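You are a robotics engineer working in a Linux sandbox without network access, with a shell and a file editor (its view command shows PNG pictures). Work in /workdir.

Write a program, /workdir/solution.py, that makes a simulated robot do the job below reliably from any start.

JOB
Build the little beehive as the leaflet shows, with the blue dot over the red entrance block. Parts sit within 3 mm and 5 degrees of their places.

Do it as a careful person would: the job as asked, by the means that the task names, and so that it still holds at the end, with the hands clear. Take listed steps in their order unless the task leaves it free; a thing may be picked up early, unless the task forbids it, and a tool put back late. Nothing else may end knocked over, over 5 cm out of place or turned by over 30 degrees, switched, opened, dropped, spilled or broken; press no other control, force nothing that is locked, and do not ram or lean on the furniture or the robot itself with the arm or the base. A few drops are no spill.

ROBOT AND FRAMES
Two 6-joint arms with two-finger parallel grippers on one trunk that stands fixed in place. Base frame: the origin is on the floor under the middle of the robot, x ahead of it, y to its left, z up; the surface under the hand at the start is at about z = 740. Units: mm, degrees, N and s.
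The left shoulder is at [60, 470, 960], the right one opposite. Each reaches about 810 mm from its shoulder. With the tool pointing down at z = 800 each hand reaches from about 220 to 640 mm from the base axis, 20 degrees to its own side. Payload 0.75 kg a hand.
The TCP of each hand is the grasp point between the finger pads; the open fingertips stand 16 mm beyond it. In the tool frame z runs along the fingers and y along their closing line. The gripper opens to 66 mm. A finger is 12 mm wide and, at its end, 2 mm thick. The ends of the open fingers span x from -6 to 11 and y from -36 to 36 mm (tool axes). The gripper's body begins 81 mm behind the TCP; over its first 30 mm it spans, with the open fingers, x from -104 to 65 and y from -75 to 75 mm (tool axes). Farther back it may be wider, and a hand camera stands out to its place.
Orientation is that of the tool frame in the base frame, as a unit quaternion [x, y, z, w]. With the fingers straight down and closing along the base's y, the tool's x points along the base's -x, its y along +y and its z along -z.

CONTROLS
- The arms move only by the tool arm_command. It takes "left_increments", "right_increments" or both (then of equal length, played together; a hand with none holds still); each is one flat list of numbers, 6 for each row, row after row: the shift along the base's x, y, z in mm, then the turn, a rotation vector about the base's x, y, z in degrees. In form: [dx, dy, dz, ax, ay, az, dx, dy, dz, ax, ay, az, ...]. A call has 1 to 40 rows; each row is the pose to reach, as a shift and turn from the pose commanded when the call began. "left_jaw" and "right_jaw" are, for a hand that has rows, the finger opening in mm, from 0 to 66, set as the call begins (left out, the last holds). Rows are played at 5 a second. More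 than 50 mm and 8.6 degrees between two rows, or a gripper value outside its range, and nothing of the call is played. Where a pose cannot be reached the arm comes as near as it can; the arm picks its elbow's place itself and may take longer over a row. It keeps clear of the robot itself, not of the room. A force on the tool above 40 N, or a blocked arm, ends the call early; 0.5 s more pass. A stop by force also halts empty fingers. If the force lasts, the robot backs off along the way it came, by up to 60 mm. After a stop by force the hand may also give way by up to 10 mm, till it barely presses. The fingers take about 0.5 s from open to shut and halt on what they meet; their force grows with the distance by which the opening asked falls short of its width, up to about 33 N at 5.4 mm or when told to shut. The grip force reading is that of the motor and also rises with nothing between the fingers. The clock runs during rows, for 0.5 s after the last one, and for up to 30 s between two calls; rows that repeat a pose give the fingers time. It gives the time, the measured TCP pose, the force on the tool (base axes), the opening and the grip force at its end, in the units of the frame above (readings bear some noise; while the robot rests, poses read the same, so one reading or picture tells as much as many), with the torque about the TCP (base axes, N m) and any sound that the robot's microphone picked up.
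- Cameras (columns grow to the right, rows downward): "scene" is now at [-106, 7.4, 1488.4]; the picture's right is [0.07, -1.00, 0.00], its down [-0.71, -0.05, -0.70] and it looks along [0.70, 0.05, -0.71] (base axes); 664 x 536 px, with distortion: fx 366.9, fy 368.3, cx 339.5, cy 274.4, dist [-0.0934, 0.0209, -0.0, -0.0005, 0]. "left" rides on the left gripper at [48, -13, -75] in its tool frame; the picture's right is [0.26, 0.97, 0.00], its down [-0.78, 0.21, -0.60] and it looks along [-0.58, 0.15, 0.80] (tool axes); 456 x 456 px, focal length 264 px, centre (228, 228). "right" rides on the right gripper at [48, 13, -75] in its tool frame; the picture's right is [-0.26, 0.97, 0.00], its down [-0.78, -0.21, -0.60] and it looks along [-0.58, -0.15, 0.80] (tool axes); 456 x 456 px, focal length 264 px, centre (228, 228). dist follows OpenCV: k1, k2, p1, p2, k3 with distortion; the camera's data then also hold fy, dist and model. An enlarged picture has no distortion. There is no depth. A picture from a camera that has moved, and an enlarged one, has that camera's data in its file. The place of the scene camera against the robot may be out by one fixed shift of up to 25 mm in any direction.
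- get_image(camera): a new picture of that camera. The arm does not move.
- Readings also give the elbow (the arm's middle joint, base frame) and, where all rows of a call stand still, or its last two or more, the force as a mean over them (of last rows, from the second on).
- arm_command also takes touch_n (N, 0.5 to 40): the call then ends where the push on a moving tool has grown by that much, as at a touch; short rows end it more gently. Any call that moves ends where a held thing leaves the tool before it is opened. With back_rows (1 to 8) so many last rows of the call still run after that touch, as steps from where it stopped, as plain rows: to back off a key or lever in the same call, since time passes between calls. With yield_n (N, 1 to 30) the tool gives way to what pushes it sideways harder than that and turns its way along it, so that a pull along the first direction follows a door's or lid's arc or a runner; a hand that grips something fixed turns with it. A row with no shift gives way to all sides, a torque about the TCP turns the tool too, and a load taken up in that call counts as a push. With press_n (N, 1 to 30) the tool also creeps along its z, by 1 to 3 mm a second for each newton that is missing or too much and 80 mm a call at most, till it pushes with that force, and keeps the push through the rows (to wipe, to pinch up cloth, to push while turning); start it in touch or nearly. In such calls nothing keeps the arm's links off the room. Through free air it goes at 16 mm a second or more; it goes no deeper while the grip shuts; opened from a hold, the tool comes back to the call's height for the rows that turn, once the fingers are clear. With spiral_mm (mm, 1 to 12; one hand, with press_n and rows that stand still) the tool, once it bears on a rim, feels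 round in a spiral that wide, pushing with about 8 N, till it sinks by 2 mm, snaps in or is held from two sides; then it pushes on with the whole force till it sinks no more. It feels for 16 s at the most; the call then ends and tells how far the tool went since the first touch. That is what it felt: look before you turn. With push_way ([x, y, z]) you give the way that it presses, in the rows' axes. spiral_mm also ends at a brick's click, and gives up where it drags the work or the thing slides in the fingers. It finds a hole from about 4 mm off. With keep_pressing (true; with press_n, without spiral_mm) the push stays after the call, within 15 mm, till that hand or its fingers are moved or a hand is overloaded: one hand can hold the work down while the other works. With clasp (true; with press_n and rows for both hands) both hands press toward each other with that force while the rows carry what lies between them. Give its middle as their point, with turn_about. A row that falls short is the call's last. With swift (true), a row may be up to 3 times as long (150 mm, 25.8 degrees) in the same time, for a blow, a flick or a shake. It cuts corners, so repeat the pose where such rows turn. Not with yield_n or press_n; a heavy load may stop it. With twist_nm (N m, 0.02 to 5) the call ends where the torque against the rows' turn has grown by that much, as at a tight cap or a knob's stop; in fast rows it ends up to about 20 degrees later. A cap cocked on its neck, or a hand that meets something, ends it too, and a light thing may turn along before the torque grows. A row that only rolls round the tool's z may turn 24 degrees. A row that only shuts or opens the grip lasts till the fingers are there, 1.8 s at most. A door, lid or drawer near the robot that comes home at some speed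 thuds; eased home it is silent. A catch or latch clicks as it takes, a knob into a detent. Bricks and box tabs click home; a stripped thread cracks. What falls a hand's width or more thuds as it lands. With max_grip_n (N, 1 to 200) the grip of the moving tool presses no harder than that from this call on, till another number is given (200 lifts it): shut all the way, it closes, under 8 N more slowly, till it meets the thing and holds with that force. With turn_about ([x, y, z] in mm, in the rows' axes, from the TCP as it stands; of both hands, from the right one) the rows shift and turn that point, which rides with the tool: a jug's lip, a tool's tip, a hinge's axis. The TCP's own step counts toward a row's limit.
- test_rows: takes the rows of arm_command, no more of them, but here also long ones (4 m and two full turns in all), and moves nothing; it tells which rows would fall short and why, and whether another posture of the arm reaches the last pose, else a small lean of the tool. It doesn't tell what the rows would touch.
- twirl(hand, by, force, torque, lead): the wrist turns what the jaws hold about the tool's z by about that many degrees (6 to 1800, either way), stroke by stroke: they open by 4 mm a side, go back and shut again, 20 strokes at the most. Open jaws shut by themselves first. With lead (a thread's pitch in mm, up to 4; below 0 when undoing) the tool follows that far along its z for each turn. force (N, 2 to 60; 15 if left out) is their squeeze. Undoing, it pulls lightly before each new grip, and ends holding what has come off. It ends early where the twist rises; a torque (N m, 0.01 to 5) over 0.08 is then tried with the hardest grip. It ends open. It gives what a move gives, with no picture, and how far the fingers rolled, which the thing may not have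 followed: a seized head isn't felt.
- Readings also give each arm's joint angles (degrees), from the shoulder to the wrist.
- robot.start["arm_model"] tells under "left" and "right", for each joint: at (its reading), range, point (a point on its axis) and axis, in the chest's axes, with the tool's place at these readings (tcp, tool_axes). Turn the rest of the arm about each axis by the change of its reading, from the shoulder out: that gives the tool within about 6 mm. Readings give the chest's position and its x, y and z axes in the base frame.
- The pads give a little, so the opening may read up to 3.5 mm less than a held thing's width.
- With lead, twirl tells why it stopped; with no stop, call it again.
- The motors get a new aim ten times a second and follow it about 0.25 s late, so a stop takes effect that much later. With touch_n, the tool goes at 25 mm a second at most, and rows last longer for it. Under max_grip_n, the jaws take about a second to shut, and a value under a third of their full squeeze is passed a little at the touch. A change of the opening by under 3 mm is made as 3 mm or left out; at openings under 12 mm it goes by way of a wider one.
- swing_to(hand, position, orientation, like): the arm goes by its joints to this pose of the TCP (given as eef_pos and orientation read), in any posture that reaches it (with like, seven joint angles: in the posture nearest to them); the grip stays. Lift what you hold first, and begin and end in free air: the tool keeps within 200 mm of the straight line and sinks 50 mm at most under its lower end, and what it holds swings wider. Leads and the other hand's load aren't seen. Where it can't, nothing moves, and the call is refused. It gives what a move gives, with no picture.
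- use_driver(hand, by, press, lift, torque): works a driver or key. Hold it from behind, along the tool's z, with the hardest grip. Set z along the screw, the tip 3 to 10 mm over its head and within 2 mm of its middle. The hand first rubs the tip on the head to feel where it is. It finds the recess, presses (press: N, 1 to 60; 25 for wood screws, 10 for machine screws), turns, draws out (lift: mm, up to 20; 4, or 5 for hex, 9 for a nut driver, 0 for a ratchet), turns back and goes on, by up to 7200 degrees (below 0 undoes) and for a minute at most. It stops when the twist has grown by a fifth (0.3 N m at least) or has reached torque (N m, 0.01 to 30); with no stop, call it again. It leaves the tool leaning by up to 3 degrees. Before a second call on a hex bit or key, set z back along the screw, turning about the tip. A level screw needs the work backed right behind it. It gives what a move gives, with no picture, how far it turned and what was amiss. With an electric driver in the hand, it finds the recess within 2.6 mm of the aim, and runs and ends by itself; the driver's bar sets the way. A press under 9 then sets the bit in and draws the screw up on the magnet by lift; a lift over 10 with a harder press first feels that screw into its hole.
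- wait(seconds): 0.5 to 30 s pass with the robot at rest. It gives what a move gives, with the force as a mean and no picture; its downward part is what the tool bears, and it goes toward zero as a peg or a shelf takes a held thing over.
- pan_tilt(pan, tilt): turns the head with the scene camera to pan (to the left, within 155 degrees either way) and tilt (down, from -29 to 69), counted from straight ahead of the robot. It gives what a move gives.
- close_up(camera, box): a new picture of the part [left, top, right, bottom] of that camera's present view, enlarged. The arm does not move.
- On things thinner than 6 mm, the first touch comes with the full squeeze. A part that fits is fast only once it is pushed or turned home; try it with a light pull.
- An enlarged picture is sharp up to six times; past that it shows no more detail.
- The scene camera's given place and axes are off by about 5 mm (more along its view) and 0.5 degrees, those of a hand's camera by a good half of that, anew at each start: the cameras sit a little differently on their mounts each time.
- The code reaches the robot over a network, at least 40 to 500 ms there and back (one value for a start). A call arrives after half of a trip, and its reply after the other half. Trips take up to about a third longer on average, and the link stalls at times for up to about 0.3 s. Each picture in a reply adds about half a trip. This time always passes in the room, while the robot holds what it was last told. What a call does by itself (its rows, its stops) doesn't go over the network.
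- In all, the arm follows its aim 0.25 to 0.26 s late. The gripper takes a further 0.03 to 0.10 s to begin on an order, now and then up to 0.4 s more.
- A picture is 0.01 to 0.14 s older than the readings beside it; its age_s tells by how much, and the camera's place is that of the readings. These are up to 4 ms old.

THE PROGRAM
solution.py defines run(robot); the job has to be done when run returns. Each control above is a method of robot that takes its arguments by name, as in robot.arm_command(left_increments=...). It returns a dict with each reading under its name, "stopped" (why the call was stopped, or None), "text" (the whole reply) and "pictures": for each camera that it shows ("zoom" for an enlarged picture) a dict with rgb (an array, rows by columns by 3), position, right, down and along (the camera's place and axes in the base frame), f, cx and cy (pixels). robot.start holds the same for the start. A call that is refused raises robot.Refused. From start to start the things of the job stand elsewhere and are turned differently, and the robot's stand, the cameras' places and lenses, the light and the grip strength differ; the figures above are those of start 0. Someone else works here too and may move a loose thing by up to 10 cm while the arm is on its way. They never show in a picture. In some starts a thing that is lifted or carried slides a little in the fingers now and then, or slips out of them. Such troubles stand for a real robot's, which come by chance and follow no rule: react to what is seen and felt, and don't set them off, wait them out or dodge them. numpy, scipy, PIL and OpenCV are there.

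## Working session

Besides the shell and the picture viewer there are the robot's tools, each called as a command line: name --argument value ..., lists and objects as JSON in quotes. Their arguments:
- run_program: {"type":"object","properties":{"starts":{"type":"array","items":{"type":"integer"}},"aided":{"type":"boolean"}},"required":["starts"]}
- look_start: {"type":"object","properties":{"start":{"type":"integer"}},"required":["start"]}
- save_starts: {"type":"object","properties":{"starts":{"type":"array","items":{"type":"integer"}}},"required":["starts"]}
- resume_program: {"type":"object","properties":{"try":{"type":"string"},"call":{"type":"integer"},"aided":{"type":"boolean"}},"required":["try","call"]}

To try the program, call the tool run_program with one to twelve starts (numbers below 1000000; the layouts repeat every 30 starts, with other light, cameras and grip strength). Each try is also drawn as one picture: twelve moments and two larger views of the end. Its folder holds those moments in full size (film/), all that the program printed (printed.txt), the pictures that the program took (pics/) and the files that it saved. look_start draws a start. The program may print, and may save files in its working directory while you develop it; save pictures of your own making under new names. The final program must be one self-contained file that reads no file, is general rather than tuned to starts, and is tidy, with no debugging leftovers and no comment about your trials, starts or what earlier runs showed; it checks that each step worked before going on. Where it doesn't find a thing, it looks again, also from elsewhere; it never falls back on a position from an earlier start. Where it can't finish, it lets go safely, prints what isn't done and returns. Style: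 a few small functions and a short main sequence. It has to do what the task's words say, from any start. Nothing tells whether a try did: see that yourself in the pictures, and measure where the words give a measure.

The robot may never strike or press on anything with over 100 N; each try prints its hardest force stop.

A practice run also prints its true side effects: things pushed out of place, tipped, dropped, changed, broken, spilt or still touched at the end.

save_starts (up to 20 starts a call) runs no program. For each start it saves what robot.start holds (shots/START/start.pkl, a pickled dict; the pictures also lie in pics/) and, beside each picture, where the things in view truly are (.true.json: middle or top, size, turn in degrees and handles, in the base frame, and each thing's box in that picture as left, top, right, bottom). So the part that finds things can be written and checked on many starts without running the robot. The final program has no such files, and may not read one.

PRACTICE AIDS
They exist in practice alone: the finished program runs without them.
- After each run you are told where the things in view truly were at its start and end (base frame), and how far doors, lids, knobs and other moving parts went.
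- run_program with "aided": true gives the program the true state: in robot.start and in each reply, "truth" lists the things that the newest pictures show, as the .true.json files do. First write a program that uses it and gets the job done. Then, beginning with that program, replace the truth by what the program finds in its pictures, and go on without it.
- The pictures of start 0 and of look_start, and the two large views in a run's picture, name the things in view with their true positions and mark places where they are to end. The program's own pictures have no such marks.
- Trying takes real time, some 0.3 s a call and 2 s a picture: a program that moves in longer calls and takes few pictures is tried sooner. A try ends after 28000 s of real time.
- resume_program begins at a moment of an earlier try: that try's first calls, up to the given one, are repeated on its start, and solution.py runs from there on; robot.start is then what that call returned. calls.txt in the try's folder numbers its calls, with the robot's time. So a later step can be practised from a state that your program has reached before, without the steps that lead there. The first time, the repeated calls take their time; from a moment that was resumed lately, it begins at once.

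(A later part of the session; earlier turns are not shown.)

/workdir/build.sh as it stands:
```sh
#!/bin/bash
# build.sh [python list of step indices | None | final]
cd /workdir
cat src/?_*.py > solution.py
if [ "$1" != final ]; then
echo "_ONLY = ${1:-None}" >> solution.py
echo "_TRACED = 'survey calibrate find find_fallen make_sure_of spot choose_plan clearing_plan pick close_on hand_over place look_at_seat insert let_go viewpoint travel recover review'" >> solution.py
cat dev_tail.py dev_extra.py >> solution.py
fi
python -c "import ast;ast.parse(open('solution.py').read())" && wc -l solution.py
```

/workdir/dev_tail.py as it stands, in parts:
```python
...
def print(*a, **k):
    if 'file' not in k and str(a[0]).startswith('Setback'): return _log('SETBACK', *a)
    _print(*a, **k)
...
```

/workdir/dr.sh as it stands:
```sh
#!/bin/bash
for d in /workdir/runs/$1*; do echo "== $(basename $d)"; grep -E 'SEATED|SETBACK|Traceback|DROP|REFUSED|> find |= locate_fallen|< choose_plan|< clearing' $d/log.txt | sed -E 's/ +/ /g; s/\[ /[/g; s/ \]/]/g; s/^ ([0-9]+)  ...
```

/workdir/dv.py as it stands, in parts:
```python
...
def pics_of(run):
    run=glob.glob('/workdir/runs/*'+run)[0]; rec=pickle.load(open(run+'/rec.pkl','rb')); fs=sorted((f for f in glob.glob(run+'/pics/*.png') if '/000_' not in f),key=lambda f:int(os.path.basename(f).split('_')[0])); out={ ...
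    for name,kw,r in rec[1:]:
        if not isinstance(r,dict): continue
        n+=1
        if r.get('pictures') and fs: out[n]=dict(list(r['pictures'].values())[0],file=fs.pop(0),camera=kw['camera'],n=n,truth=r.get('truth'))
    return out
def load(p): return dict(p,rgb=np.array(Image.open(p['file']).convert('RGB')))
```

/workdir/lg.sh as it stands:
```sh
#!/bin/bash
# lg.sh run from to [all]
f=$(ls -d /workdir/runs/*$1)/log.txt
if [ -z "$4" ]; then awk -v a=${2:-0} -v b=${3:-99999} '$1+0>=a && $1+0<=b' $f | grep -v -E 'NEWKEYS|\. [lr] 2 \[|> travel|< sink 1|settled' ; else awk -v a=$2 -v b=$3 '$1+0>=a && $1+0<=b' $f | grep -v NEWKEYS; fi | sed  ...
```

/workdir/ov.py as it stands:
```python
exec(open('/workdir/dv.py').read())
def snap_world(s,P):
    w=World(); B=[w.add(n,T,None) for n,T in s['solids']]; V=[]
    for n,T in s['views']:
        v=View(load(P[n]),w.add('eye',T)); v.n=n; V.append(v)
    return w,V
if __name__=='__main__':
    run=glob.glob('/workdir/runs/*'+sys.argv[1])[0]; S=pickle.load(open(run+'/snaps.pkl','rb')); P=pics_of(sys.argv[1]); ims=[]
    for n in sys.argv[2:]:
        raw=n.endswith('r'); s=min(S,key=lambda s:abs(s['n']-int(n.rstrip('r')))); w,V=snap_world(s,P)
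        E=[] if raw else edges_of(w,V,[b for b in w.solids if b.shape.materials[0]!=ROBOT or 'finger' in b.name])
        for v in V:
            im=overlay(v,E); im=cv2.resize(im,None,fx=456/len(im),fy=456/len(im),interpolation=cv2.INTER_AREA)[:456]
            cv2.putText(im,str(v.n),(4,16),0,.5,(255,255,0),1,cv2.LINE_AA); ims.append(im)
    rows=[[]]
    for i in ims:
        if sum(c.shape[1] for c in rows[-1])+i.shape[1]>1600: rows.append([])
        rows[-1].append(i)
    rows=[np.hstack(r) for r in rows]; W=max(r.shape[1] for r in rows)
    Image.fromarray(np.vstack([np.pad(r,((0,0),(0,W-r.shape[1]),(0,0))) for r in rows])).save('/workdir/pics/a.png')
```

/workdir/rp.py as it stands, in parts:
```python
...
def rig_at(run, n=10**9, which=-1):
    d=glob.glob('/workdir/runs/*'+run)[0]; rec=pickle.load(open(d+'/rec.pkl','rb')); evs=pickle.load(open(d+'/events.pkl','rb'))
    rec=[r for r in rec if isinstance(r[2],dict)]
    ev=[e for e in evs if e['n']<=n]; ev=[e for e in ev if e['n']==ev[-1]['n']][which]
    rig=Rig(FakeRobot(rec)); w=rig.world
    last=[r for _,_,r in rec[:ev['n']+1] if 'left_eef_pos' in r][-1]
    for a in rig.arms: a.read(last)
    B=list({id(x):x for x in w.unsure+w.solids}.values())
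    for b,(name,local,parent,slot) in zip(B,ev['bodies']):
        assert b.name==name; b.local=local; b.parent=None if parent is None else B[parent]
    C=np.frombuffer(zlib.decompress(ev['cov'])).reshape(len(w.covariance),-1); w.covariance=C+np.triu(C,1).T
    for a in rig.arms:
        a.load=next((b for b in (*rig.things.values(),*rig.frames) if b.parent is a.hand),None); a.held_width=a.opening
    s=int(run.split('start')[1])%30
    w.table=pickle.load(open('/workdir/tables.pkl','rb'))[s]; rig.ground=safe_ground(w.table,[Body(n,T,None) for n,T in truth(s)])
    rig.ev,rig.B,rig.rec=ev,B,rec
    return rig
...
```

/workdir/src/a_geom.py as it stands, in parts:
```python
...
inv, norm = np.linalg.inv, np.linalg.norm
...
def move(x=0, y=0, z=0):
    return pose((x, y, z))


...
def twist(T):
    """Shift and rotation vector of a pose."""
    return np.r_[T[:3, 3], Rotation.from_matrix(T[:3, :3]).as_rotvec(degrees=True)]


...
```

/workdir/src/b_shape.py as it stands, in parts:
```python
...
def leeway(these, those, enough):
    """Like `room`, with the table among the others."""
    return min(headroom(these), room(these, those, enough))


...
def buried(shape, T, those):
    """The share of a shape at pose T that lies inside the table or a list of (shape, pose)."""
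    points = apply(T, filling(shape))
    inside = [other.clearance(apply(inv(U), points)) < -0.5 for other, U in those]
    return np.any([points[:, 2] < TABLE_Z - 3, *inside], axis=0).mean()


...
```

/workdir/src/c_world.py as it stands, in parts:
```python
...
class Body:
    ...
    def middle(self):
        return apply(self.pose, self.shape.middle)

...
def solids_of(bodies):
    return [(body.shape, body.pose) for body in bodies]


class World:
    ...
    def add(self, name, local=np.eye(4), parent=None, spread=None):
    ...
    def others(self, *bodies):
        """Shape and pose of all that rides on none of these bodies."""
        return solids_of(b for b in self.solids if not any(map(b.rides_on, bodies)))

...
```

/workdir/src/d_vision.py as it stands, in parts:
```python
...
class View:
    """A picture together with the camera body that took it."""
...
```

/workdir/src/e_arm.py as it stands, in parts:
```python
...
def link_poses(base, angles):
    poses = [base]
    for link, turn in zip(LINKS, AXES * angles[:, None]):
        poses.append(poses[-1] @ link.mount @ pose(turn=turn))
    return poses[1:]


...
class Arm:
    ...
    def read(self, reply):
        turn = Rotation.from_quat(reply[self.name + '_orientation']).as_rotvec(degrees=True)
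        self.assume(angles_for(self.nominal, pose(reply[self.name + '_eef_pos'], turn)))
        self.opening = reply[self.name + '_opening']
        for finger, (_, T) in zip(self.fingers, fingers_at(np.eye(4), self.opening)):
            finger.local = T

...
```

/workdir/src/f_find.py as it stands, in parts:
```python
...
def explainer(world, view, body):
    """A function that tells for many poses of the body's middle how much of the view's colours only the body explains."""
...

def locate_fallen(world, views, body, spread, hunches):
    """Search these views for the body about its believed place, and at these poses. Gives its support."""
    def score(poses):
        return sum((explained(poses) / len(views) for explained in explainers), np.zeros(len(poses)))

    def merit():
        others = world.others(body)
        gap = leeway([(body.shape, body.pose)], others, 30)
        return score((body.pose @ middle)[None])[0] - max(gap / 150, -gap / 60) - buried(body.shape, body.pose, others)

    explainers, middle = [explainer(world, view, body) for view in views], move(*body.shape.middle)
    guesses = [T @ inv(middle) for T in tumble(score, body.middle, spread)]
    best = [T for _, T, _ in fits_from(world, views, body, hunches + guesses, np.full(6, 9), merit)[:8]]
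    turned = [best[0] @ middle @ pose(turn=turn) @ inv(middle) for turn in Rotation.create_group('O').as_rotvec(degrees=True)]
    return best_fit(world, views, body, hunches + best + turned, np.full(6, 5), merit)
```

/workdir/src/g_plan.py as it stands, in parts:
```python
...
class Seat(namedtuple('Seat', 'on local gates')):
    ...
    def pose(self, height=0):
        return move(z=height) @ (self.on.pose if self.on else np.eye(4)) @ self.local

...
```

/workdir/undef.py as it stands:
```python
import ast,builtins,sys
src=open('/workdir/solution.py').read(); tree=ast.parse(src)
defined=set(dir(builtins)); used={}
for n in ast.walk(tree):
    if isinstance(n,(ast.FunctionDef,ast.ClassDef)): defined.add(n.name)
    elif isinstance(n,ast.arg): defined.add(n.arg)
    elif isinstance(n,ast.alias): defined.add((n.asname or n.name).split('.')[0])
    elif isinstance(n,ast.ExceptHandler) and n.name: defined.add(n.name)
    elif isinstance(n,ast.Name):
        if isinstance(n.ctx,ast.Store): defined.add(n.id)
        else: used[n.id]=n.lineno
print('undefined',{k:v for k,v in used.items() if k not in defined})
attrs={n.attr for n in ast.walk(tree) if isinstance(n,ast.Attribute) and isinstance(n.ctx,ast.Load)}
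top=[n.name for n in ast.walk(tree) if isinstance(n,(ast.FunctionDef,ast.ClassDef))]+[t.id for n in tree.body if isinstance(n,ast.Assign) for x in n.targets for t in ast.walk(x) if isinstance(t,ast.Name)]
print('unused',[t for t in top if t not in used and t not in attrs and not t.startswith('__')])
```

```bash
cd /workdir && cat > tlf.py <<'E'
exec(open('/workdir/rp.py').read())
def replay(run,n,reps=2):
    P=pics_of(run)
    for k in range(reps):
        rig=rig_at(run,n,0); evs=pickle.load(open(glob.glob('/workdir/runs/*'+run)[0]+'/events.pkl','rb'))
        j=[e['fn'] for e in evs if e['n']==rig.ev['n']].index('locate_fallen'); rig=rig_at(run,n,j); ev=rig.ev
        rig.world.table=ev['table']; body=rig.B[ev['body']]
        views=[View(load(P[m-1]),rig.B[c]) for m,c in ev['views']]
        ex=explainer(rig.world,views[0],body)
        t=time.process_time(); r=locate_fallen(rig.world,views,body,200,ev['args'][1])
        tr=ev['truth']['things'] if isinstance(ev['truth'],dict) else ev['truth']
        c=[t for t in tr if t['name'].endswith(body.name)]
        c=max(c,key=lambda t:min([norm(np.array(t['centre'])-f.middle) for f in rig.frames if f is not body])+t['tilt']) if c else None
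        o=rig.world.others(body)
        print(run,n,body.name,'f %.0f'%views[0].f,'old %.2f new %.2f'%(ev['result'],r),'score %.2f'%ex((body.pose@move(*body.shape.middle))[None])[0],'bur %.2f gap %.1f'%(buried(body.shape,body.pose,o),leeway(solids_of([body]),o,30)),body.middle.round(),c and (np.round(c['centre']),c['tilt']),'%.0fs'%(time.process_time()-t),flush=True)
for a in sys.argv[1:]:
    run,n=a.split(':'); replay(run,int(n))
E
(python tlf.py 022_start203:186 022_start205:163  022_start201:243 022_start211:125 > o1.txt 2>&1 &) ; python tlf.py 022_start207:244  022_start207:158 022_start203:427 022_start150:188 > o2.txt 2>&1; sleep 10; cat o1.txt o2.txt
```

```text
022_start203 186 frame f 268 old 0.67 new 0.80 score 0.43 bur 0.07 gap -14.6 [236. -38. 756.] (array([230., -52., 752.]), 80) 8s
022_start203 186 frame f 268 old 0.67 new 0.70 score 0.45 bur 0.00 gap 2.8 [214. -44. 771.] (array([230., -52., 752.]), 80) 8s
022_start205 163 frame f 330 old 0.70 new 0.43 score 0.02 bur 0.00 gap 2.0 [621. -56. 835.] (array([ 234., -159.,  772.]), 56) 9s
022_start205 163 frame f 330 old 0.70 new 0.36 score 0.02 bur 0.00 gap 2.5 [630. -59. 831.] (array([ 234., -159.,  772.]), 56) 10s
022_start201 243 frame f 328 old 0.73 new 0.55 score 0.26 bur 0.00 gap -2.5 [ 445. -104.  825.] (array([464., -95., 804.]), 24) 11s
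022_start201 243 frame f 328 old 0.73 new 0.45 score 0.24 bur 0.03 gap -2.3 [ 444. -115.  826.] (array([464., -95., 804.]), 24) 11s
022_start211 125 frame f 295 old 0.76 new 0.36 score 0.06 bur 0.00 gap 1.3 [371. -96. 803.] (array([ 380., -130.,  763.]), 76) 9s
022_start211 125 frame f 295 old 0.76 new 0.33 score 0.07 bur 0.00 gap -2.3 [341. -80. 833.] (array([ 380., -130.,  763.]), 76) 9s
022_start201 250 frame 3 old 0.79 new 0.79 bur 0.11 gap -4.0 [ 463. -107.  804.] (array([464., -95., 804.]), 24) 32s
022_start201 250 frame 3 old 0.79 new 0.79 bur 0.11 gap -4.0 [ 463. -107.  804.] (array([464., -95., 804.]), 24) 32s
022_start207 244 frame f 343 old 0.81 new 0.60 score 0.47 bur 0.00 gap -0.2 [212.  86. 792.] (array([236.,  86., 748.]), 87) 9s
022_start207 244 frame f 343 old 0.81 new 0.71 score 0.57 bur 0.00 gap 9.2 [230.  96. 778.] (array([236.,  86., 748.]), 87) 9s
022_start207 158 frame f 343 old 0.69 new 0.74 score 0.73 bur 0.00 gap 0.8 [242.  23. 764.] (array([249.,  15., 756.]), 82) 9s
022_start207 158 frame f 343 old 0.69 new 0.73 score 0.68 bur 0.00 gap 0.4 [233.  26. 810.] (array([249.,  15., 756.]), 82) 9s
022_start203 427 frame f 268 old 0.82 new 0.62 score 0.24 bur 0.01 gap -4.7 [ 422. -181.  783.] (array([222., -52., 750.]), 79) 11s
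022_start203 427 frame f 268 old 0.82 new 0.70 score 0.32 bur 0.00 gap -2.4 [ 419. -180.  784.] (array([222., -52., 750.]), 79) 11s
022_start150 188 frame f 265 old 0.82 new 0.68 score -0.08 bur 0.00 gap -2.4 [590. -87. 866.] (array([602.,  50., 792.]), 82) 9s
022_start150 188 frame f 265 old 0.82 new 0.59 score 0.01 bur 0.00 gap 7.5 [ 517. -173.  910.] (array([602.,  50., 792.]), 82) 9s
```

```bash
cd /workdir && python undef.py; ./build.sh "[1,4,5,6]"
```

```text
undefined {}
unused []
1999 solution.py
```

run_program --starts '[201,203,205,207,209,211]' --aided true

```text
start 201: the program ran to its end; ended at 1092 s after 346 calls; force stops 0; side effects: none; picture: runs/023_start201/film.png
truly, at the start (base frame, mm): hive floor middle [411.0, 130.0, 766.0], turned -96.0 degrees; entrance block middle [497.0, 276.0, 748.0], turned -178.0 degrees; hive box middle [560.0, 413.0, 795.0], turned -102.0 degrees; queen screen middle [464.0, -244.0, 813.0], turned -101.0 degrees; bee feeder middle [335.0, -318.0, 797.0], turned -14.0 degrees; comb frame middle [501.0, -44.0, 803.0], turned -101.0 degrees; comb frame middle [493.0, -83.0, 803.0], turned -101.0 degrees; comb frame middle [486.0, -122.0, 803.0], turned -101.0 degrees; comb frame middle [479.0, -162.0, 803.0], turned -101.0 degrees; comb frame middle [472.0, -201.0, 803.0], turned -101.0 degrees; cover board middle [304.0, -104.0, 754.0], turned 86.0 degrees; hive roof middle [367.0, 422.0, 778.0], turned -100.0 degrees; comb rack middle [483.0, -142.0, 755.0], turned -101.0 degrees
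truly, at the end (base frame, mm): hive floor middle [410.0, 131.0, 766.0], turned -97.0 degrees; entrance block middle [497.0, 276.0, 748.0], turned -178.0 degrees; hive box middle [421.0, 130.0, 835.0], turned -97.0 degrees; queen screen middle [463.0, -246.0, 813.0], turned -100.0 degrees; bee feeder middle [335.0, -318.0, 797.0], turned -14.0 degrees; comb frame middle [417.0, 98.0, 837.0], turned -97.0 degrees; comb frame middle [431.0, 209.0, 837.0], turned -97.0 degrees; comb frame middle [428.0, 181.0, 837.0], turned -97.0 degrees; comb frame middle [478.0, -162.0, 803.0], turned -100.0 degrees; comb frame middle [471.0, -202.0, 803.0], turned -100.0 degrees; cover board middle [304.0, -104.0, 754.0], turned 86.0 degrees; hive roof middle [367.0, 422.0, 778.0], turned -100.0 degrees
The hive is built.
calls 346 time 1091.7 cpu 383

start 203: the program ran to its end; ended at 1080 s after 371 calls; force stops 0; side effects: none; picture: runs/023_start203/film.png
truly, at the start (base frame, mm): hive floor middle [460.0, 98.0, 766.0], turned -4.0 degrees; entrance block middle [297.0, 153.0, 748.0], turned 81.0 degrees; hive box middle [500.0, 373.0, 795.0], turned -89.0 degrees; queen screen middle [511.0, -271.0, 813.0], turned -94.0 degrees; bee feeder middle [340.0, -324.0, 797.0], turned -75.0 degrees; comb frame middle [524.0, -68.0, 803.0], turned -94.0 degrees; comb frame middle [521.0, -108.0, 803.0], turned -94.0 degrees; comb frame middle [519.0, -148.0, 803.0], turned -94.0 degrees; comb frame middle [516.0, -187.0, 803.0], turned -94.0 degrees; comb frame middle [514.0, -227.0, 803.0], turned -94.0 degrees; cover board middle [333.0, -139.0, 754.0], turned -91.0 degrees; hive roof middle [313.0, 407.0, 778.0], turned -92.0 degrees; comb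 rack middle [518.0, -168.0, 755.0], turned -94.0 degrees; beehive leaflet middle [757.0, 85.0, 873.0], turned -95.0 degrees
truly, at the end (base frame, mm): hive floor middle [460.0, 98.0, 766.0], turned -4.0 degrees; entrance block middle [297.0, 153.0, 748.0], turned 81.0 degrees; hive box middle [460.0, 109.0, 835.0], turned -3.0 degrees; queen screen middle [511.0, -272.0, 813.0], turned -94.0 degrees; bee feeder middle [340.0, -324.0, 797.0], turned -75.0 degrees; comb frame middle [381.0, 114.0, 837.0], turned 177.0 degrees; comb frame middle [493.0, 107.0, 837.0], turned -3.0 degrees; comb frame middle [409.0, 112.0, 837.0], turned -3.0 degrees; comb frame middle [516.0, -188.0, 803.0], turned -94.0 degrees; comb frame middle [522.0, -228.0, 803.0], turned -93.0 degrees; cover board middle [332.0, -139.0, 754.0], turned -91.0 degrees; hive roof middle [313.0, 407.0, 778.0], turned -92.0 degrees
The hive is built.
calls 371 time 1079.9 cpu 390

start 205: the program ran to its end; ended at 997 s after 357 calls; force stops 0; side effects: none; picture: runs/023_start205/film.png
truly, at the start (base frame, mm): hive floor middle [506.0, 74.0, 766.0], turned -97.0 degrees; entrance block middle [363.0, 96.0, 748.0], turned -96.0 degrees; hive box middle [675.0, 398.0, 795.0], turned -98.0 degrees; queen screen middle [519.0, -294.0, 813.0], turned -97.0 degrees; bee feeder middle [347.0, -363.0, 797.0], turned -78.0 degrees; comb frame middle [545.0, -92.0, 803.0], turned -97.0 degrees; comb frame middle [540.0, -132.0, 803.0], turned -97.0 degrees; comb frame middle [535.0, -171.0, 803.0], turned -97.0 degrees; comb frame middle [530.0, -211.0, 803.0], turned -97.0 degrees; comb frame middle [525.0, -251.0, 803.0], turned -97.0 degrees; cover board middle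 [379.0, -156.0, 754.0], turned -96.0 degrees; hive roof middle [454.0, 353.0, 778.0], turned 80.0 degrees; comb rack middle [532.0, -191.0, 755.0], turned -97.0 degrees; beehive leaflet middle [745.0, 9.0, 873.0], turned -95.0 degrees
truly, at the end (base frame, mm): hive floor middle [507.0, 73.0, 766.0], turned -97.0 degrees; entrance block middle [344.0, 107.0, 748.0], turned -141.0 degrees; hive box middle [518.0, 72.0, 835.0], turned -96.0 degrees; queen screen middle [519.0, -295.0, 813.0], turned -97.0 degrees; bee feeder middle [347.0, -363.0, 797.0], turned -78.0 degrees; comb frame middle [513.0, 40.0, 837.0], turned 84.0 degrees; comb frame middle [528.0, 151.0, 837.0], turned 84.0 degrees; comb frame middle [523.0, 123.0, 837.0], turned -97.0 degrees; comb frame middle [529.0, -218.0, 803.0], turned -97.0 degrees; comb frame middle [524.0, -251.0, 803.0], turned -97.0 degrees; cover board middle [380.0, -156.0, 754.0], turned -96.0 degrees; hive roof middle [454.0, 353.0, 778.0], turned 80.0 degrees
The hive is built.
calls 357 time 997.0 cpu 284

start 207: the program ran to its end; ended at 994 s after 379 calls; force stops 0; side effects: none; picture: runs/023_start207/film.png
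truly, at the start (base frame, mm): hive floor middle [472.0, 146.0, 766.0], turned 177.0 degrees; entrance block middle [271.0, 202.0, 748.0], turned 180.0 degrees; hive box middle [627.0, 482.0, 795.0], turned 169.0 degrees; queen screen middle [456.0, -187.0, 813.0], turned -105.0 degrees; bee feeder middle [426.0, -287.0, 797.0], turned 79.0 degrees; comb frame middle [509.0, 10.0, 803.0], turned -105.0 degrees; comb frame middle [499.0, -29.0, 803.0], turned -105.0 degrees; comb frame middle [488.0, -68.0, 803.0], turned -105.0 degrees; comb frame middle [478.0, -106.0, 803.0], turned -105.0 degrees; comb frame middle [468.0, -145.0, 803.0], turned -105.0 degrees; cover board middle [288.0, -83.0, 754.0], turned -98.0 degrees; hive roof middle [352.0, 486.0, 778.0], turned -88.0 degrees; comb rack middle [483.0, -87.0, 755.0], turned -105.0 degrees; beehive leaflet middle [715.0, 93.0, 873.0], turned -95.0 degrees
truly, at the end (base frame, mm): hive floor middle [473.0, 146.0, 766.0], turned 177.0 degrees; entrance block middle [271.0, 202.0, 748.0], turned 180.0 degrees; hive box middle [473.0, 135.0, 835.0], turned 177.0 degrees; queen screen middle [456.0, -188.0, 813.0], turned -105.0 degrees; bee feeder middle [426.0, -287.0, 797.0], turned 79.0 degrees; comb frame middle [553.0, 131.0, 837.0], turned 177.0 degrees; comb frame middle [440.0, 137.0, 837.0], turned -3.0 degrees; comb frame middle [487.0, -73.0, 803.0], turned -105.0 degrees; comb frame middle [526.0, 133.0, 837.0], turned -3.0 degrees; comb frame middle [468.0, -145.0, 803.0], turned -105.0 degrees; cover board middle [288.0, -83.0, 754.0], turned -98.0 degrees; hive roof middle [352.0, 486.0, 778.0], turned -88.0 degrees
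The hive is built.
calls 379 time 993.5 cpu 298

start 209: the program ran to its end; ended at 543 s after 227 calls; force stops 0; side effects: none; picture: runs/023_start209/film.png
truly, at the start (base frame, mm): hive floor middle [403.0, 159.0, 766.0], turned -87.0 degrees; entrance block middle [524.0, 250.0, 748.0], turned -61.0 degrees; hive box middle [492.0, 430.0, 795.0], turned -90.0 degrees; queen screen middle [512.0, -256.0, 813.0], turned -87.0 degrees; bee feeder middle [273.0, 130.0, 797.0], turned -8.0 degrees; comb frame middle [503.0, -53.0, 803.0], turned -87.0 degrees; comb frame middle [505.0, -93.0, 803.0], turned -87.0 degrees; comb frame middle [507.0, -133.0, 803.0], turned -87.0 degrees; comb frame middle [509.0, -173.0, 803.0], turned -87.0 degrees; comb frame middle [511.0, -213.0, 803.0], turned -87.0 degrees; cover board middle [349.0, -117.0, 754.0], turned -80.0 degrees; hive roof middle [292.0, 461.0, 778.0], turned -83.0 degrees; comb rack middle [508.0, -153.0, 755.0], turned -87.0 degrees; beehive leaflet middle [725.0, 91.0, 873.0], turned -101.0 degrees
truly, at the end (base frame, mm): hive floor middle [403.0, 159.0, 766.0], turned -87.0 degrees; entrance block middle [524.0, 250.0, 748.0], turned -61.0 degrees; hive box middle [413.0, 161.0, 835.0], turned -87.0 degrees; queen screen middle [513.0, -277.0, 813.0], turned -87.0 degrees; bee feeder middle [273.0, 130.0, 797.0], turned -8.0 degrees; comb frame middle [410.0, 240.0, 837.0], turned -87.0 degrees; comb frame middle [617.0, -162.0, 763.0], turned -161.0 degrees; comb frame middle [522.0, -155.0, 803.0], turned -87.0 degrees; comb frame middle [509.0, -189.0, 803.0], turned -87.0 degrees; comb frame middle [511.0, -229.0, 803.0], turned -87.0 degrees; cover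 board middle [348.0, -117.0, 754.0], turned -80.0 degrees; hive roof middle [292.0, 461.0, 778.0], turned -83.0 degrees; comb rack middle [508.0, -170.0, 755.0], turned -87.0 degrees; beehive leaflet middle [725.0, 91.0, 873.0], turned -101.0 degrees
Not in place: frame, frame.
calls 217 time 543.1 cpu 152

start 211: the program ran to its end; ended at 944 s after 352 calls; force stops 0; side effects: none; picture: runs/023_start211/film.png
truly, at the start (base frame, mm): hive floor middle [426.0, 24.0, 766.0], turned -177.0 degrees; entrance block middle [253.0, 40.0, 748.0], turned 88.0 degrees; hive box middle [616.0, 345.0, 795.0], turned 168.0 degrees; queen screen middle [462.0, -383.0, 813.0], turned -91.0 degrees; bee feeder middle [441.0, -469.0, 797.0], turned 61.0 degrees; comb frame middle [467.0, -179.0, 803.0], turned -91.0 degrees; comb frame middle [466.0, -219.0, 803.0], turned -91.0 degrees; comb frame middle [465.0, -259.0, 803.0], turned -91.0 degrees; comb frame middle [464.0, -299.0, 803.0], turned -91.0 degrees; comb frame middle [463.0, -339.0, 803.0], turned -91.0 degrees; cover board middle [295.0, -244.0, 754.0], turned -88.0 degrees; hive roof middle [363.0, 340.0, 778.0], turned -88.0 degrees; comb rack middle [465.0, -279.0, 755.0], turned -91.0 degrees; beehive leaflet middle [676.0, -89.0, 873.0], turned -95.0 degrees
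truly, at the end (base frame, mm): hive floor middle [426.0, 24.0, 766.0], turned -178.0 degrees; entrance block middle [253.0, 40.0, 748.0], turned 88.0 degrees; hive box middle [427.0, 12.0, 835.0], turned -178.0 degrees; queen screen middle [462.0, -383.0, 813.0], turned -91.0 degrees; bee feeder middle [441.0, -469.0, 797.0], turned 61.0 degrees; comb frame middle [507.0, 16.0, 837.0], turned 2.0 degrees; comb frame middle [395.0, 11.0, 837.0], turned 2.0 degrees; comb frame middle [479.0, 14.0, 837.0], turned -178.0 degrees; comb frame middle [464.0, -299.0, 803.0], turned -91.0 degrees; comb frame middle [463.0, -339.0, 803.0], turned -91.0 degrees; cover board middle [295.0, -244.0, 754.0], turned -88.0 degrees; hive roof middle [363.0, 340.0, 778.0], turned -88.0 degrees
The hive is built.
calls 352 time 943.6 cpu 283
```

```bash
cd /workdir; for s in 201 203 205 207 211; do echo $s $(grep -c DROP runs/023_start$s/log.txt) drops $(grep -c '= locate_fallen' runs/023_start$s/log.txt) searches; done; ./dr.sh 023_start209 40 | cut -c1-150; tail -32 runs/023_start209/log.txt | head -14 | cut -c1-200
```

```text
201 2 drops 10 searches
203 3 drops 11 searches
205 3 drops 6 searches
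207 2 drops 6 searches
211 3 drops 6 searches
== 023_start209
34 plan 0.2 l 7.2,S0,[4. 61 95]
68 SEATED box True
70 plan 4.9 r 20,S0,[0. -47 83]
83 DROP frame [524 9.4 955] [-89 13 148]
85  practice drop.
94 > find frame
95 = lf frame 0.80 [510 12 769] [-101 -75 108] TRUE d=[2.3 -17 -1.1] yaw -71 tilt 93
102 = lf frame 0.78 [510 12 769] [-102 -74 108] TRUE d=[1.9 -17 -0.8] yaw -71 tilt 93
102 plan 8.4 r 8.2,S0,[9.3 -28 83]
164 SEATED frame True
166 plan 3.6 r 20,S0,[0. -47 83]
191 DROP frame [494 -104 819] [-5.3 3.4 -89]
193  practice drop.
199 REFUSED arm_command row 1 steps farther than a row can; nothing moved
199  row 1 steps farther than a row can; nothing moved.
201 REFUSED arm_command row 1 steps farther than a row can; nothing moved
201  row 1 steps farther than a row can; nothing moved.
203 REFUSED arm_command row 1 steps farther than a row can; nothing moved
203  row 1 steps farther than a row can; nothing moved.
205 REFUSED arm_command row 1 steps farther than a row can; nothing moved
205  row 1 steps farther than a row can; nothing moved.
207 REFUSED arm_command row 1 steps farther than a row can; nothing moved
207  row 1 steps farther than a row can; nothing moved.
209 REFUSED arm_command row 1 steps farther than a row can; nothing moved
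209  row 1 steps farther than a row can; nothing moved.
211 REFUSED arm_command row 1 steps farther than a row can; nothing moved
211  row 1 steps farther than a row can; nothing moved.
213 REFUSED arm_command row 1 steps farther than a row can; nothing moved
213  row 1 steps farther than a row can; nothing moved.
215 REFUSED arm_command row 1 steps farther than a row can; nothing moved
 213   539  ! recover Refused('row 1 steps farther than a row can; nothing moved')
 213   539 SETBACK Setback: row 1 steps farther than a row can; nothing moved.
 213   539 > recover
 214   540  . wait 
 215   541  . wait 
 215   541  > let_go right 14.00
 215   541   REFUSED arm_command row 1 steps farther than a row can; nothing moved
 215   541   ! let_go Refused('row 1 steps farther than a row can; nothing moved')
 215   541  ! recover Refused('row 1 steps farther than a row can; nothing moved')
 215   541 > recover
 216   542  . wait 
 217   543  . wait 
 217   543  > let_go right 14.00
 217   543   REFUSED arm_command row 1 steps farther than a row can; nothing moved
```

```bash
cd /workdir && ./lg.sh 023_start209 166 200 all | cut -c1-230
```

```text
 166 438 > choose_plan frame
 166 438 < choose_plan P(3.6 V(right 0.7 G(20.0,S0,[0. -47. 83.],tilt 20,side 0)) [390. -70. 889.] [0. 0. 0.]V(left 0.5 G(8.0,S0,[0. 0. 98.5],tilt 40,side 0)) [411.7 146. 785.8] [0. -0. 93.5]) cpu 7.2
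 166 438 > pick frame V(right 0.7 G(20.0,S0,[0. -47. 83.],tilt 20,side 0))
 166 438 > close_on right frame G(20.0,S0,[0. -47. 83.],tilt 20,side 0) 38.00
 167 457 . r 40 [-48.2 -36.9 -56.9 -1.4 -117.3 94.7] at [365.2, -18.2, 887.6] F [1.7, 1.7, -4.4] op 66.0 0.2 
 168 465 . r 40 [61.3 -75.5 5.9 -26.9 -57.9 149.5] at [426.2, -94.1, 894.2] F [1.0, 0.9, -5.6] op 66.0 0.1 
 169 467 . r 6 [12.4 -12.1 -19.8 -6.4 -1.4 8.] at [437.7, -98.8, 891.0] F [-3.1, -2.9, 2.4] op 66.0 0.0 
 170 468 . r 3 [-1. 3.9 7.3 0.9 -0.4 -0.1] {'right_jaw': 38.0} at [438.0, -97.9, 890.8] F [3.7, 4.7, 0.0] op 38.0 0.0 
 172 468 = track rack 0.56 [0.47, 0.61] [506.8 -134.7 739.8] [0. -0.1 -86.9] d [-0. 0.1 -0. -0. -0. 0.] TRUE d=[1.2 -18.3 0.2] yaw -87.0 tilt 0 z [740.0, 770.0]
 172 468 = track frame 0.77 [0.81, 0.58] [504.7 -73.7 752.5] [0.5 8. -86.9] d [-1.2 0.7 0.7 0.5 8.1 -0.] TRUE d=[0.3 -18.2 -0.] yaw -87.0 tilt 8 z [751.0, 855.0]
 173 473 . r 8 [10.4 -14.2 -25.4 8.3 -0.2 1.2] at [446.4, -110.9, 861.5] F [6.4, 8.7, -2.4] op 38.0 0.0 
 173 473 settled [-0.13, -0.18, 0.2, -0.12, -0.11, 0.2] q [47. 29.5 89.2 -15.9 43.6 -125.6]
 175 473 = track rack 0.72 [0.77, 0.68] [506.5 -134.9 739.8] [0. -0.1 -86.9] d [0.1 -0.2 -0. -0. 0. 0.] TRUE d=[1.5 -18.1 0.2] yaw -87.0 tilt 0 z [740.0, 770.0]
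 175 473 = track frame 0.80 [0.84, 0.71] [504.2 -73.7 752.8] [0.3 8.3 -87.1] d [-0.1 -0.1 0.1 -0. 0.1 -0.1] TRUE d=[0.7 -17.9 -0.3] yaw -87.0 tilt 8 z [751.0, 855.0]
 176 476 . r 6 [8.8 4.5 -27.5 -0. 0.4 0.3] at [453.9, -99.4, 854.7] F [-6.7, -4.6, 9.1] op 37.4 0.2 
 177 478 . r 5 [-2.1 -8.4 -11.5 -1.3 1.1 -0.9] at [454.1, -98.9, 854.3] F [-3.6, 0.8, 15.5] op 37.2 0.0 
 178 479 . r 5 [-0.8 -4.5 -6.5 -0.7 0.8 -0.6] at [454.2, -99.0, 854.3] F [-3.0, 2.3, 18.5] op 37.1 0.1 
 179 481 . r 5 [-0.7 -4. -5.2 -0.7 0.7 -0.2] at [454.3, -99.4, 854.3] F [-3.9, 2.4, 21.6] op 37.0 0.0 
 180 482 . r 5 [-0.4 -3.6 -4.1 -0.5 0.6 -0.4] at [454.2, -99.6, 854.2] F [-3.3, 3.4, 22.7] op 36.7 0.1 
 181 484 . r 5 [0. -3.8 -3.7 -0.5 0.4 -0.5] at [454.0, -100.1, 854.2] F [-3.6, 4.4, 25.4] op 36.5 0.0 
 182 486 . r 5 [-0.3 -3.3 -3.8 -0.4 0.4 -0.4] at [453.5, -100.3, 854.0] F [-4.4, 4.5, 29.1] op 36.2 0.0 
 183 487 . r 4 [-0.1 -3.2 -3.6 -0.5 0.4 0.1] at [453.5, -100.3, 853.9] F [-1.5, 7.6, 29.9] op 36.4 0.1 
 184 488 . r 4 [-0.2 -3.1 -3.4 -0.4 0.4 -0.2] at [453.2, -100.9, 853.7] F [-6.9, 2.6, 32.5] op 36.2 0.1 
 185 490 . r 4 [-0.8 -2.1 -3.5 -0.2 0.5 -0.3] at [452.4, -100.9, 853.4] F [-8.5, 3.9, 33.1] op 36.2 0.0 
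 186 491 . r 4 [1.4 -1.4 -2.9 -0.2 -0.2 0.2] at [454.4, -100.7, 853.5] F [-6.0, 4.8, 36.9] op 36.1 0.2 
 187 492 . r 4 [-2.4 -3.8 -4.2 -0.6 0.9 -0.5] at [453.3, -100.6, 853.2] F [-5.2, 7.1, 38.2] op 36.0 0.1 
 187 492 settled [3.89, -8.94, -9.99, 1.37, 1.12, -0.46] q [47. 31.4 88.1 -15.8 40.8 -126.1]
 188 494 . r 3 [1.9 18.3 20.4 2.4 -2.4 1.6] {'right_jaw': 0.0} at [453.7, -104.3, 850.5] F [-9.8, -3.0, 25.8] op 18.7 30.9 
 189 496 . r 8 [5.2 0.5 43.6 0.1 -0.3 -0.4] at [450.7, -120.5, 851.1] F [-2.6, 1.9, -1.4] op 18.8 30.8 
 190 500 . r 18 [-4. 7. 44.8 -0.1 -0. 0.6] at [450.5, -125.4, 884.6] F [0.0, -0.1, -5.3] op 18.8 31.0 
 191 504 . r 17 [0.9 -0.6 38.8 -0.4 0.3 -0.5] at [454.1, -126.3, 923.0] F [0.8, 0.7, -5.7] op 19.0 31.4 
 191 504 DROP frame [494.1 -104.4 819.4] [-5.3 3.4 -89.4]
 192 505 . r 3 [0. 0. 0. 0. 0. 0.] {'right_jaw': 33.0} at [454.8, -125.3, 924.7] F [0.8, 1.3, -3.2] op 32.9 0.0 
 193 507 . r 3 [0. 0. 0. 0. 0. 0.] {'right_jaw': 0.0} at [455.1, -125.6, 926.3] F [-1.1, -1.6, -3.5] op 0.0 23.9 
 193 507 ! pick Trouble('practice drop')
 193 507 SETBACK Setback: practice drop.
 193 507 > recover
 194 508 . wait 
 195 509 . wait 
 195 509 > let_go left 19.90
 196 510 . l 3 [-0.7 2.9 -6.8 0.6 0.9 0.3] {'left_jaw': 19.9} at [406.8, 234.4, 945.2] F [-2.8, 0.7, -2.5] op 19.9 0.1 
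 197 513 . l 9 [-1.1 -1.5 57.7 -0.6 -1. 0.2] at [406.4, 234.7, 994.2] F [0.4, 1.1, -5.2] op 19.9 0.0 
 197 513 > travel left
 198 521 . l 40 [-105.7 277.9 81.5 -11.3 0.4 164.3] at [305.3, 508.8, 1089.7] F [7.0, 1.3, 4.2] op 19.9 0.0 
 199 523 . l 6 [-16.5 10.7 3.1 -0.6 0.1 12.8] at [287.1, 519.3, 1093.4] F [6.2, -0.1, 4.2] op 19.9 0.1 
 199 523 > let_go right 14.00
 199 523 REFUSED arm_command row 1 steps farther than a row can; nothing moved
 199 523 ! let_go Refused('row 1 steps farther than a row can; nothing moved')
 199 523 ! recover Refused('row 1 steps farther than a row can; nothing moved')
 199 523 SETBACK Setback: row 1 steps farther than a row can; nothing moved.
 199 523 > recover
 200 524 . wait 
```

```bash
cd /workdir && python - <<'E'
import pickle,glob,numpy as np,re
np.set_printoptions(precision=2,suppress=True,linewidth=170)
S=[];L=[];tags=[]
for d in sorted(glob.glob('runs/01[567]*')+glob.glob('runs/02[0-3]*')):
    try: P=pickle.load(open(d+'/plays.pkl','rb'))
    except Exception: continue
    for p in P: S.append(p['sag']); L.append((p['goal']-p['end'])*p['free']); tags.append((d[5:],p['n'],p['load']))
S=np.array(S);L=np.array(L)
print(len(S))
for q in (0,0.02,0.1,1,50,99,99.9,99.98,100): print(q,np.percentile(S,q,axis=0),np.percentile(L,q,axis=0))
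D=np.abs(S-[0,-1,-.55,0,0,0]); 
seen=set()
for k in np.argsort(-D.max(1))[:400]:
    if tags[k][0] not in seen and len(seen)<12: seen.add(tags[k][0]); print(tags[k],S[k])
E=[]
for d in sorted(glob.glob('runs/01[567]*')+glob.glob('runs/02[0-3]*')):
    for l in open(d+'/log.txt'):
        m=re.match(r'\s*(\d+).*settled (\[.*?\])',l)
        if m: t=np.array(eval(m[2])); E.append((np.linalg.norm(t[:3]),np.linalg.norm(t[3:]),d[5:],m[1]))
print(len(E)); print([(round(a,1),round(b,1),c,d) for a,b,c,d in sorted(E)[::-1][:12]])
E
python ov.py 023_start209 175
```

```text
21101
0 [ -2.13  -2.87 -28.05  -3.23  -1.85  -2.9 ] [ -1.65  -9.9  -19.26  -2.8   -8.84  -5.33]
0.02 [ -1.75  -2.75 -23.7   -3.22  -1.44  -2.68] [ -1.34  -3.08 -10.42  -2.    -3.39  -2.7 ]
0.1 [-1.05 -2.43 -6.69 -2.56 -0.94 -1.53] [-0.75 -1.49 -1.74 -1.28 -1.4  -1.51]
1 [-0.28 -2.   -2.34 -0.93 -0.57 -0.69] [-0.34 -1.1  -0.87 -0.74 -0.7  -0.71]
50 [-0.   -1.14 -0.61 -0.02 -0.03 -0.  ] [0. 0. 0. 0. 0. 0.]
99 [0.39 0.   0.09 0.62 1.7  0.92] [0.34 1.29 0.84 0.71 0.68 0.72]
99.9 [0.63 1.46 1.11 1.33 3.98 3.49] [0.72 1.95 1.62 1.15 1.82 1.5 ]
99.98 [0.86 9.86 1.46 1.51 9.6  5.93] [1.34 5.07 7.26 1.98 4.3  3.08]
100 [ 0.96 11.43  1.91  1.71 12.53  7.53] [ 2.    9.4  19.18  2.98  9.07  5.01]
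('020_start83', 557, 'frame') [ -0.19  11.43 -28.05  -1.85  12.53   6.17]
('023_start207', 272, None) [  0.06  10.58 -25.06  -2.31   9.91   7.53]
('023_start201', 146, None) [-0.19  1.36 -7.74  0.02  5.24  1.22]
('015_start80', 259, 'feeder') [ 0.14  0.39 -4.69 -0.67  3.43 -0.51]
('023_start209', 188, 'frame') [-2.13  2.69  1.34  0.08  1.06  0.25]
('021_start203', 467, None) [-0.14 -0.01 -3.75  0.16  1.75  0.54]
('016_start107', 584, None) [ 0.14 -0.49 -3.24 -1.18  1.77 -0.74]
('016_start115', 576, 'roof') [-0.04 -2.73  1.91 -0.73 -1.85  0.19]
('017_start132', 479, 'board') [-0.1  -0.46 -2.86  0.21  1.36 -0.51]
('017_start120', 597, 'board') [-0.06 -0.52 -2.84 -0.41  1.13  0.71]
('016_start91', 380, 'frame') [ 0.09 -0.36 -2.36  0.29  0.9   0.35]
('022_start203', 427, None) [ 0.31  0.67 -0.59 -0.22 -0.39  0.21]
4275
[(np.float64(14.0), np.float64(1.8), '023_start209', '187'), (np.float64(6.0), np.float64(0.6), '015_start79', '395'), (np.float64(5.0), np.float64(0.5), '021_start207', '471'), (np.float64(5.0), np.float64(0.6), '015_start83', '322'), (np.float64(5.0), np.float64(0.8), '017_start123', '257'), (np.float64(4.9), np.float64(0.2), '017_start122', '401'), (np.float64(4.9), np.float64(0.8), '017_start36', '174'), (np.float64(4.9), np.float64(0.4), '016_start103', '416'), (np.float64(4.9), np.float64(0.6), '021_start210', '288'), (np.float64(4.9), np.float64(0.6), '016_start103', '293'), (np.float64(4.9), np.float64(0.8), '015_start80', '106'), (np.float64(4.9), np.float64(0.3), '020_start135', '468')]
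```

View /workdir/pics/a.png

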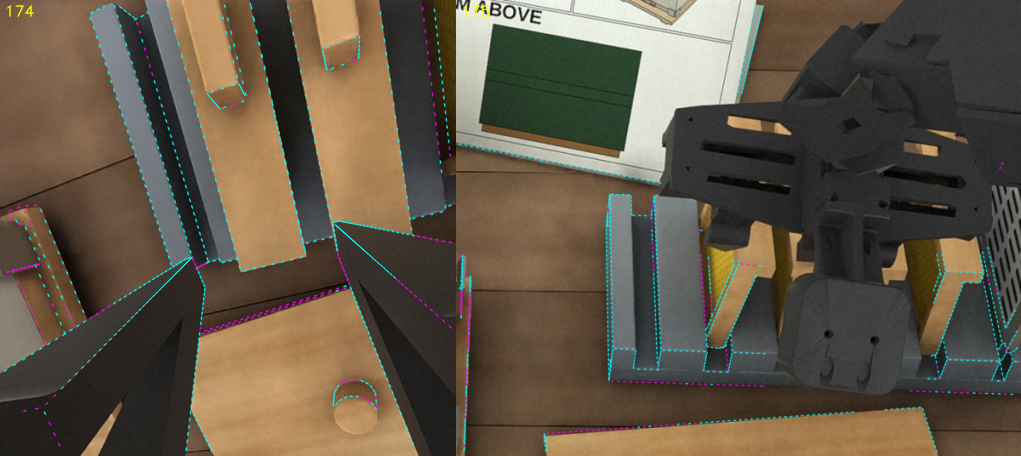

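```bash
cd /workdir && python - <<'E'
import pickle,numpy as np
np.set_printoptions(precision=1,suppress=True,linewidth=190)
for d,a,b in (('020_start83',550,563),('023_start207',266,275),('023_start201',142,148),('015_start80',255,261),('016_start115',572,578)):
    print(d)
    for p in pickle.load(open('runs/'+d+'/plays.pkl','rb')):
        if a<=p['n']<=b: print(p['n'],p['arm'][0],p['rows'],int(p['free']),p['load'],'goal',p['goal'][1:3],'cmd',p['cmd'][1:3],'end',p['end'][1:3],'sag',p['sag'][1:3])
E
```

```text
020_start83
550 r 2 1 frame goal [66.9 11.5] cmd [71.5 -1.4] end [61.6 22.8] sag [  3.7 -12. ]
551 r 2 1 frame goal [66.9 11.5] cmd [73.8 -6.4] end [57.5 30.7] sag [  6.  -16.9]
554 l 28 1 None goal [-23.2 107.4] cmd [-24.6 107.3] end [-23.8 107.3] sag [-0.8 -0.6]
555 r 2 0 frame goal [57.6 28.7] cmd [70.  -0.2] end [60.  22.4] sag [ 11.4 -28. ]
556 r 8 0 frame goal [55.5 24.8] cmd [66.1 -2.3] end [55.4 24.3] sag [ 11.4 -28. ]
557 r 9 1 frame goal [48.  32.1] cmd [58.6  5. ] end [53.8 19.4] sag [ 11.4 -28. ]
558 r 3 1 frame goal [48.  32.2] cmd [54.4 14.2] end [54.1 16.8] sag [  7.3 -18.9]
559 r 5 1 frame goal [48.  32.2] cmd [51.3 22.2] end [52.5 24. ] sag [  4.1 -11. ]
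560 r 2 1 frame goal [48.  32.3] cmd [48.7 26.8] end [50.3 28.4] sag [ 1.6 -6.3]
561 r 2 1 frame goal [48.  32.3] cmd [47.5 28.8] end [49.6 29.4] sag [ 0.4 -4.3]
563 r 75 1 frame goal [34.7 77.6] cmd [35.3 75.3] end [35.7 75.4] sag [-0.3 -3.1]
023_start207
266 l 2 1 None goal [74.6 11.2] cmd [75.3  3.1] end [68.6 22.1] sag [ 1.5 -7.2]
267 l 2 1 None goal [74.6 11.2] cmd [78.9 -1.5] end [68.4 23.9] sag [  4.1 -11.8]
268 l 2 1 None goal [74.6 11.2] cmd [82.1 -6.6] end [66.3 28.1] sag [  6.6 -16.9]
271 l 2 0 None goal [66.3 28.1] cmd [76.9  3.1] end [69.4 20.9] sag [ 10.6 -25.1]
272 l 7 1 None goal [57.8 36.7] cmd [67.4 12.6] end [67.7 17.6] sag [ 10.6 -25.1]
273 l 51 1 None goal [-23.2 107.4] cmd [-21.   97.7] end [-20.1  97.7] sag [  3.1 -10.6]
023_start201
142 l 5 1 None goal [60.4 34.8] cmd [61.8 28.1] end [60.  35.8] sag [ 0.7 -6.2]
143 l 1 1 None goal [60.5 34.7] cmd [62.1 27.4] end [60.1 35.7] sag [ 1.  -6.8]
144 l 1 1 None goal [60.5 34.7] cmd [62.3 26.8] end [60.2 35.5] sag [ 1.1 -7.2]
145 l 1 1 None goal [60.5 34.7] cmd [62.5 26.4] end [60.1 35.4] sag [ 1.2 -7.5]
146 l 2 0 None goal [60.1 35.4] cmd [61.4 27.7] end [60.3 34.6] sag [ 1.4 -7.7]
147 l 7 0 frame goal [57.9 33.1] cmd [58.4 24.5] end [57.4 33.6] sag [ 1.4 -7.7]
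148 l 9 0 frame goal [51.4 38.2] cmd [51.9 31.3] end [51.5 38.7] sag [ 1.4 -7.7]
015_start80
258 l 2 1 feeder goal [22.8 65.3] cmd [23.8 60.2] end [22.7 65.5] sag [ 0.3 -4.6]
259 l 6 1 feeder goal [22.8 68.7] cmd [23.9 64.5] end [23.1 68.2] sag [ 0.4 -4.7]
016_start115
572 r 2 0 None goal [29.7 76.2] cmd [28.3 75.9] end [29.7 76.2] sag [-1.4 -0.4]
576 l 1 1 roof goal [40.7 48. ] cmd [37.3 50.4] end [40.7 48.8] sag [-2.7  1.9]
577 l 2 1 roof goal [40.7 48. ] cmd [37.9 49.1] end [40.8 48.5] sag [-2.8  1.5]
578 l 1 1 roof goal [40.7 48. ] cmd [37.3 48.8] end [40.8 47.4] sag [-2.8  1.3]
```

```bash
cd /workdir && cat > t4.py <<'E'
exec(open('/workdir/dv.py').read())
N=move(60,470,960); fk=lambda q: link_poses(N,q)[-1]
R={};W=[]
for d in sorted(glob.glob('runs/01[567]*')+glob.glob('runs/02[0-3]*')):
    try: P=pickle.load(open(d+'/plays.pkl','rb'))
    except Exception: continue
    k=0;last=None
    for p in P:
        G=fk(p['goal']); k=k+1 if last is not None and p['free'] and norm((G-last)[:3,3])<1 else 0; last=G
        t=twist(inv(G)@fk(p['end']))
        if p['free']: R.setdefault(k,[]).append((round(float(norm(t[:3])),1),round(float(norm(t[3:])),1),d[5:],p['n']))
        t=twist(inv(fk(p['goal']+[0,-1,-.55,0,0,0]))@fk(p['goal']+p['sag'])); W.append((norm(t[:3]),norm(t[3:])))
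for k in range(0,9): print(k,len(R[k]),np.percentile([r[0] for r in R[k]],[50,90,99]),sorted(R[k])[::-1][:4])
print(np.percentile(W,[50,99,99.9,100],axis=0))
E
python t4.py
```

```text
0 10167 [ 2.2  7.2 13.7] [(42.7, 4.2, '023_start207', 273), (20.0, 1.4, '016_start94', 210), (18.2, 2.2, '016_start107', 273), (18.0, 1.0, '023_start201', 150)]
1 1706 [1.3  2.9  5.59] [(22.1, 1.9, '020_start83', 558), (15.7, 2.2, '023_start209', 176), (9.4, 0.9, '023_start207', 259), (7.1, 1.9, '023_start207', 335)]
2 790 [1.3 2.9 6.1] [(15.7, 2.3, '023_start209', 177), (8.1, 0.7, '021_start200', 255), (7.4, 0.7, '023_start201', 158), (7.3, 0.6, '023_start207', 266)]
3 462 [1.3  2.7  5.64] [(15.5, 2.2, '023_start209', 178), (7.2, 0.9, '021_start207', 263), (6.6, 0.8, '015_start80', 426), (6.3, 0.8, '020_start83', 550)]
4 244 [1.3 3.  7.5] [(15.3, 2.1, '023_start209', 179), (8.3, 0.9, '021_start205', 584), (8.1, 0.5, '020_start83', 551), (6.7, 0.6, '023_start207', 268)]
5 97 [1.6  2.4  6.07] [(15.0, 1.9, '023_start209', 180), (5.7, 0.4, '016_start99', 245), (5.5, 0.6, '017_start138', 342), (4.8, 0.6, '021_start208', 191)]
6 50 [ 1.4   2.61 11.86] [(14.7, 1.8, '023_start209', 181), (8.9, 0.7, '016_start91', 168), (3.5, 0.2, '023_start211', 325), (3.3, 0.3, '017_start138', 565)]
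7 22 [ 1.55  3.68 12.48] [(14.6, 1.8, '023_start209', 182), (4.5, 0.4, '016_start91', 169), (3.8, 0.4, '023_start211', 326), (2.6, 0.5, '017_start122', 305)]
8 8 [ 1.55  5.42 13.23] [(14.1, 1.7, '023_start209', 183), (1.7, 0.2, '016_start91', 170), (1.7, 0.1, '017_start138', 345), (1.6, 0.1, '021_start208', 414)]
[[ 2.69  0.44]
 [11.76  1.44]
 [17.12  2.24]
 [55.54  7.07]]
```

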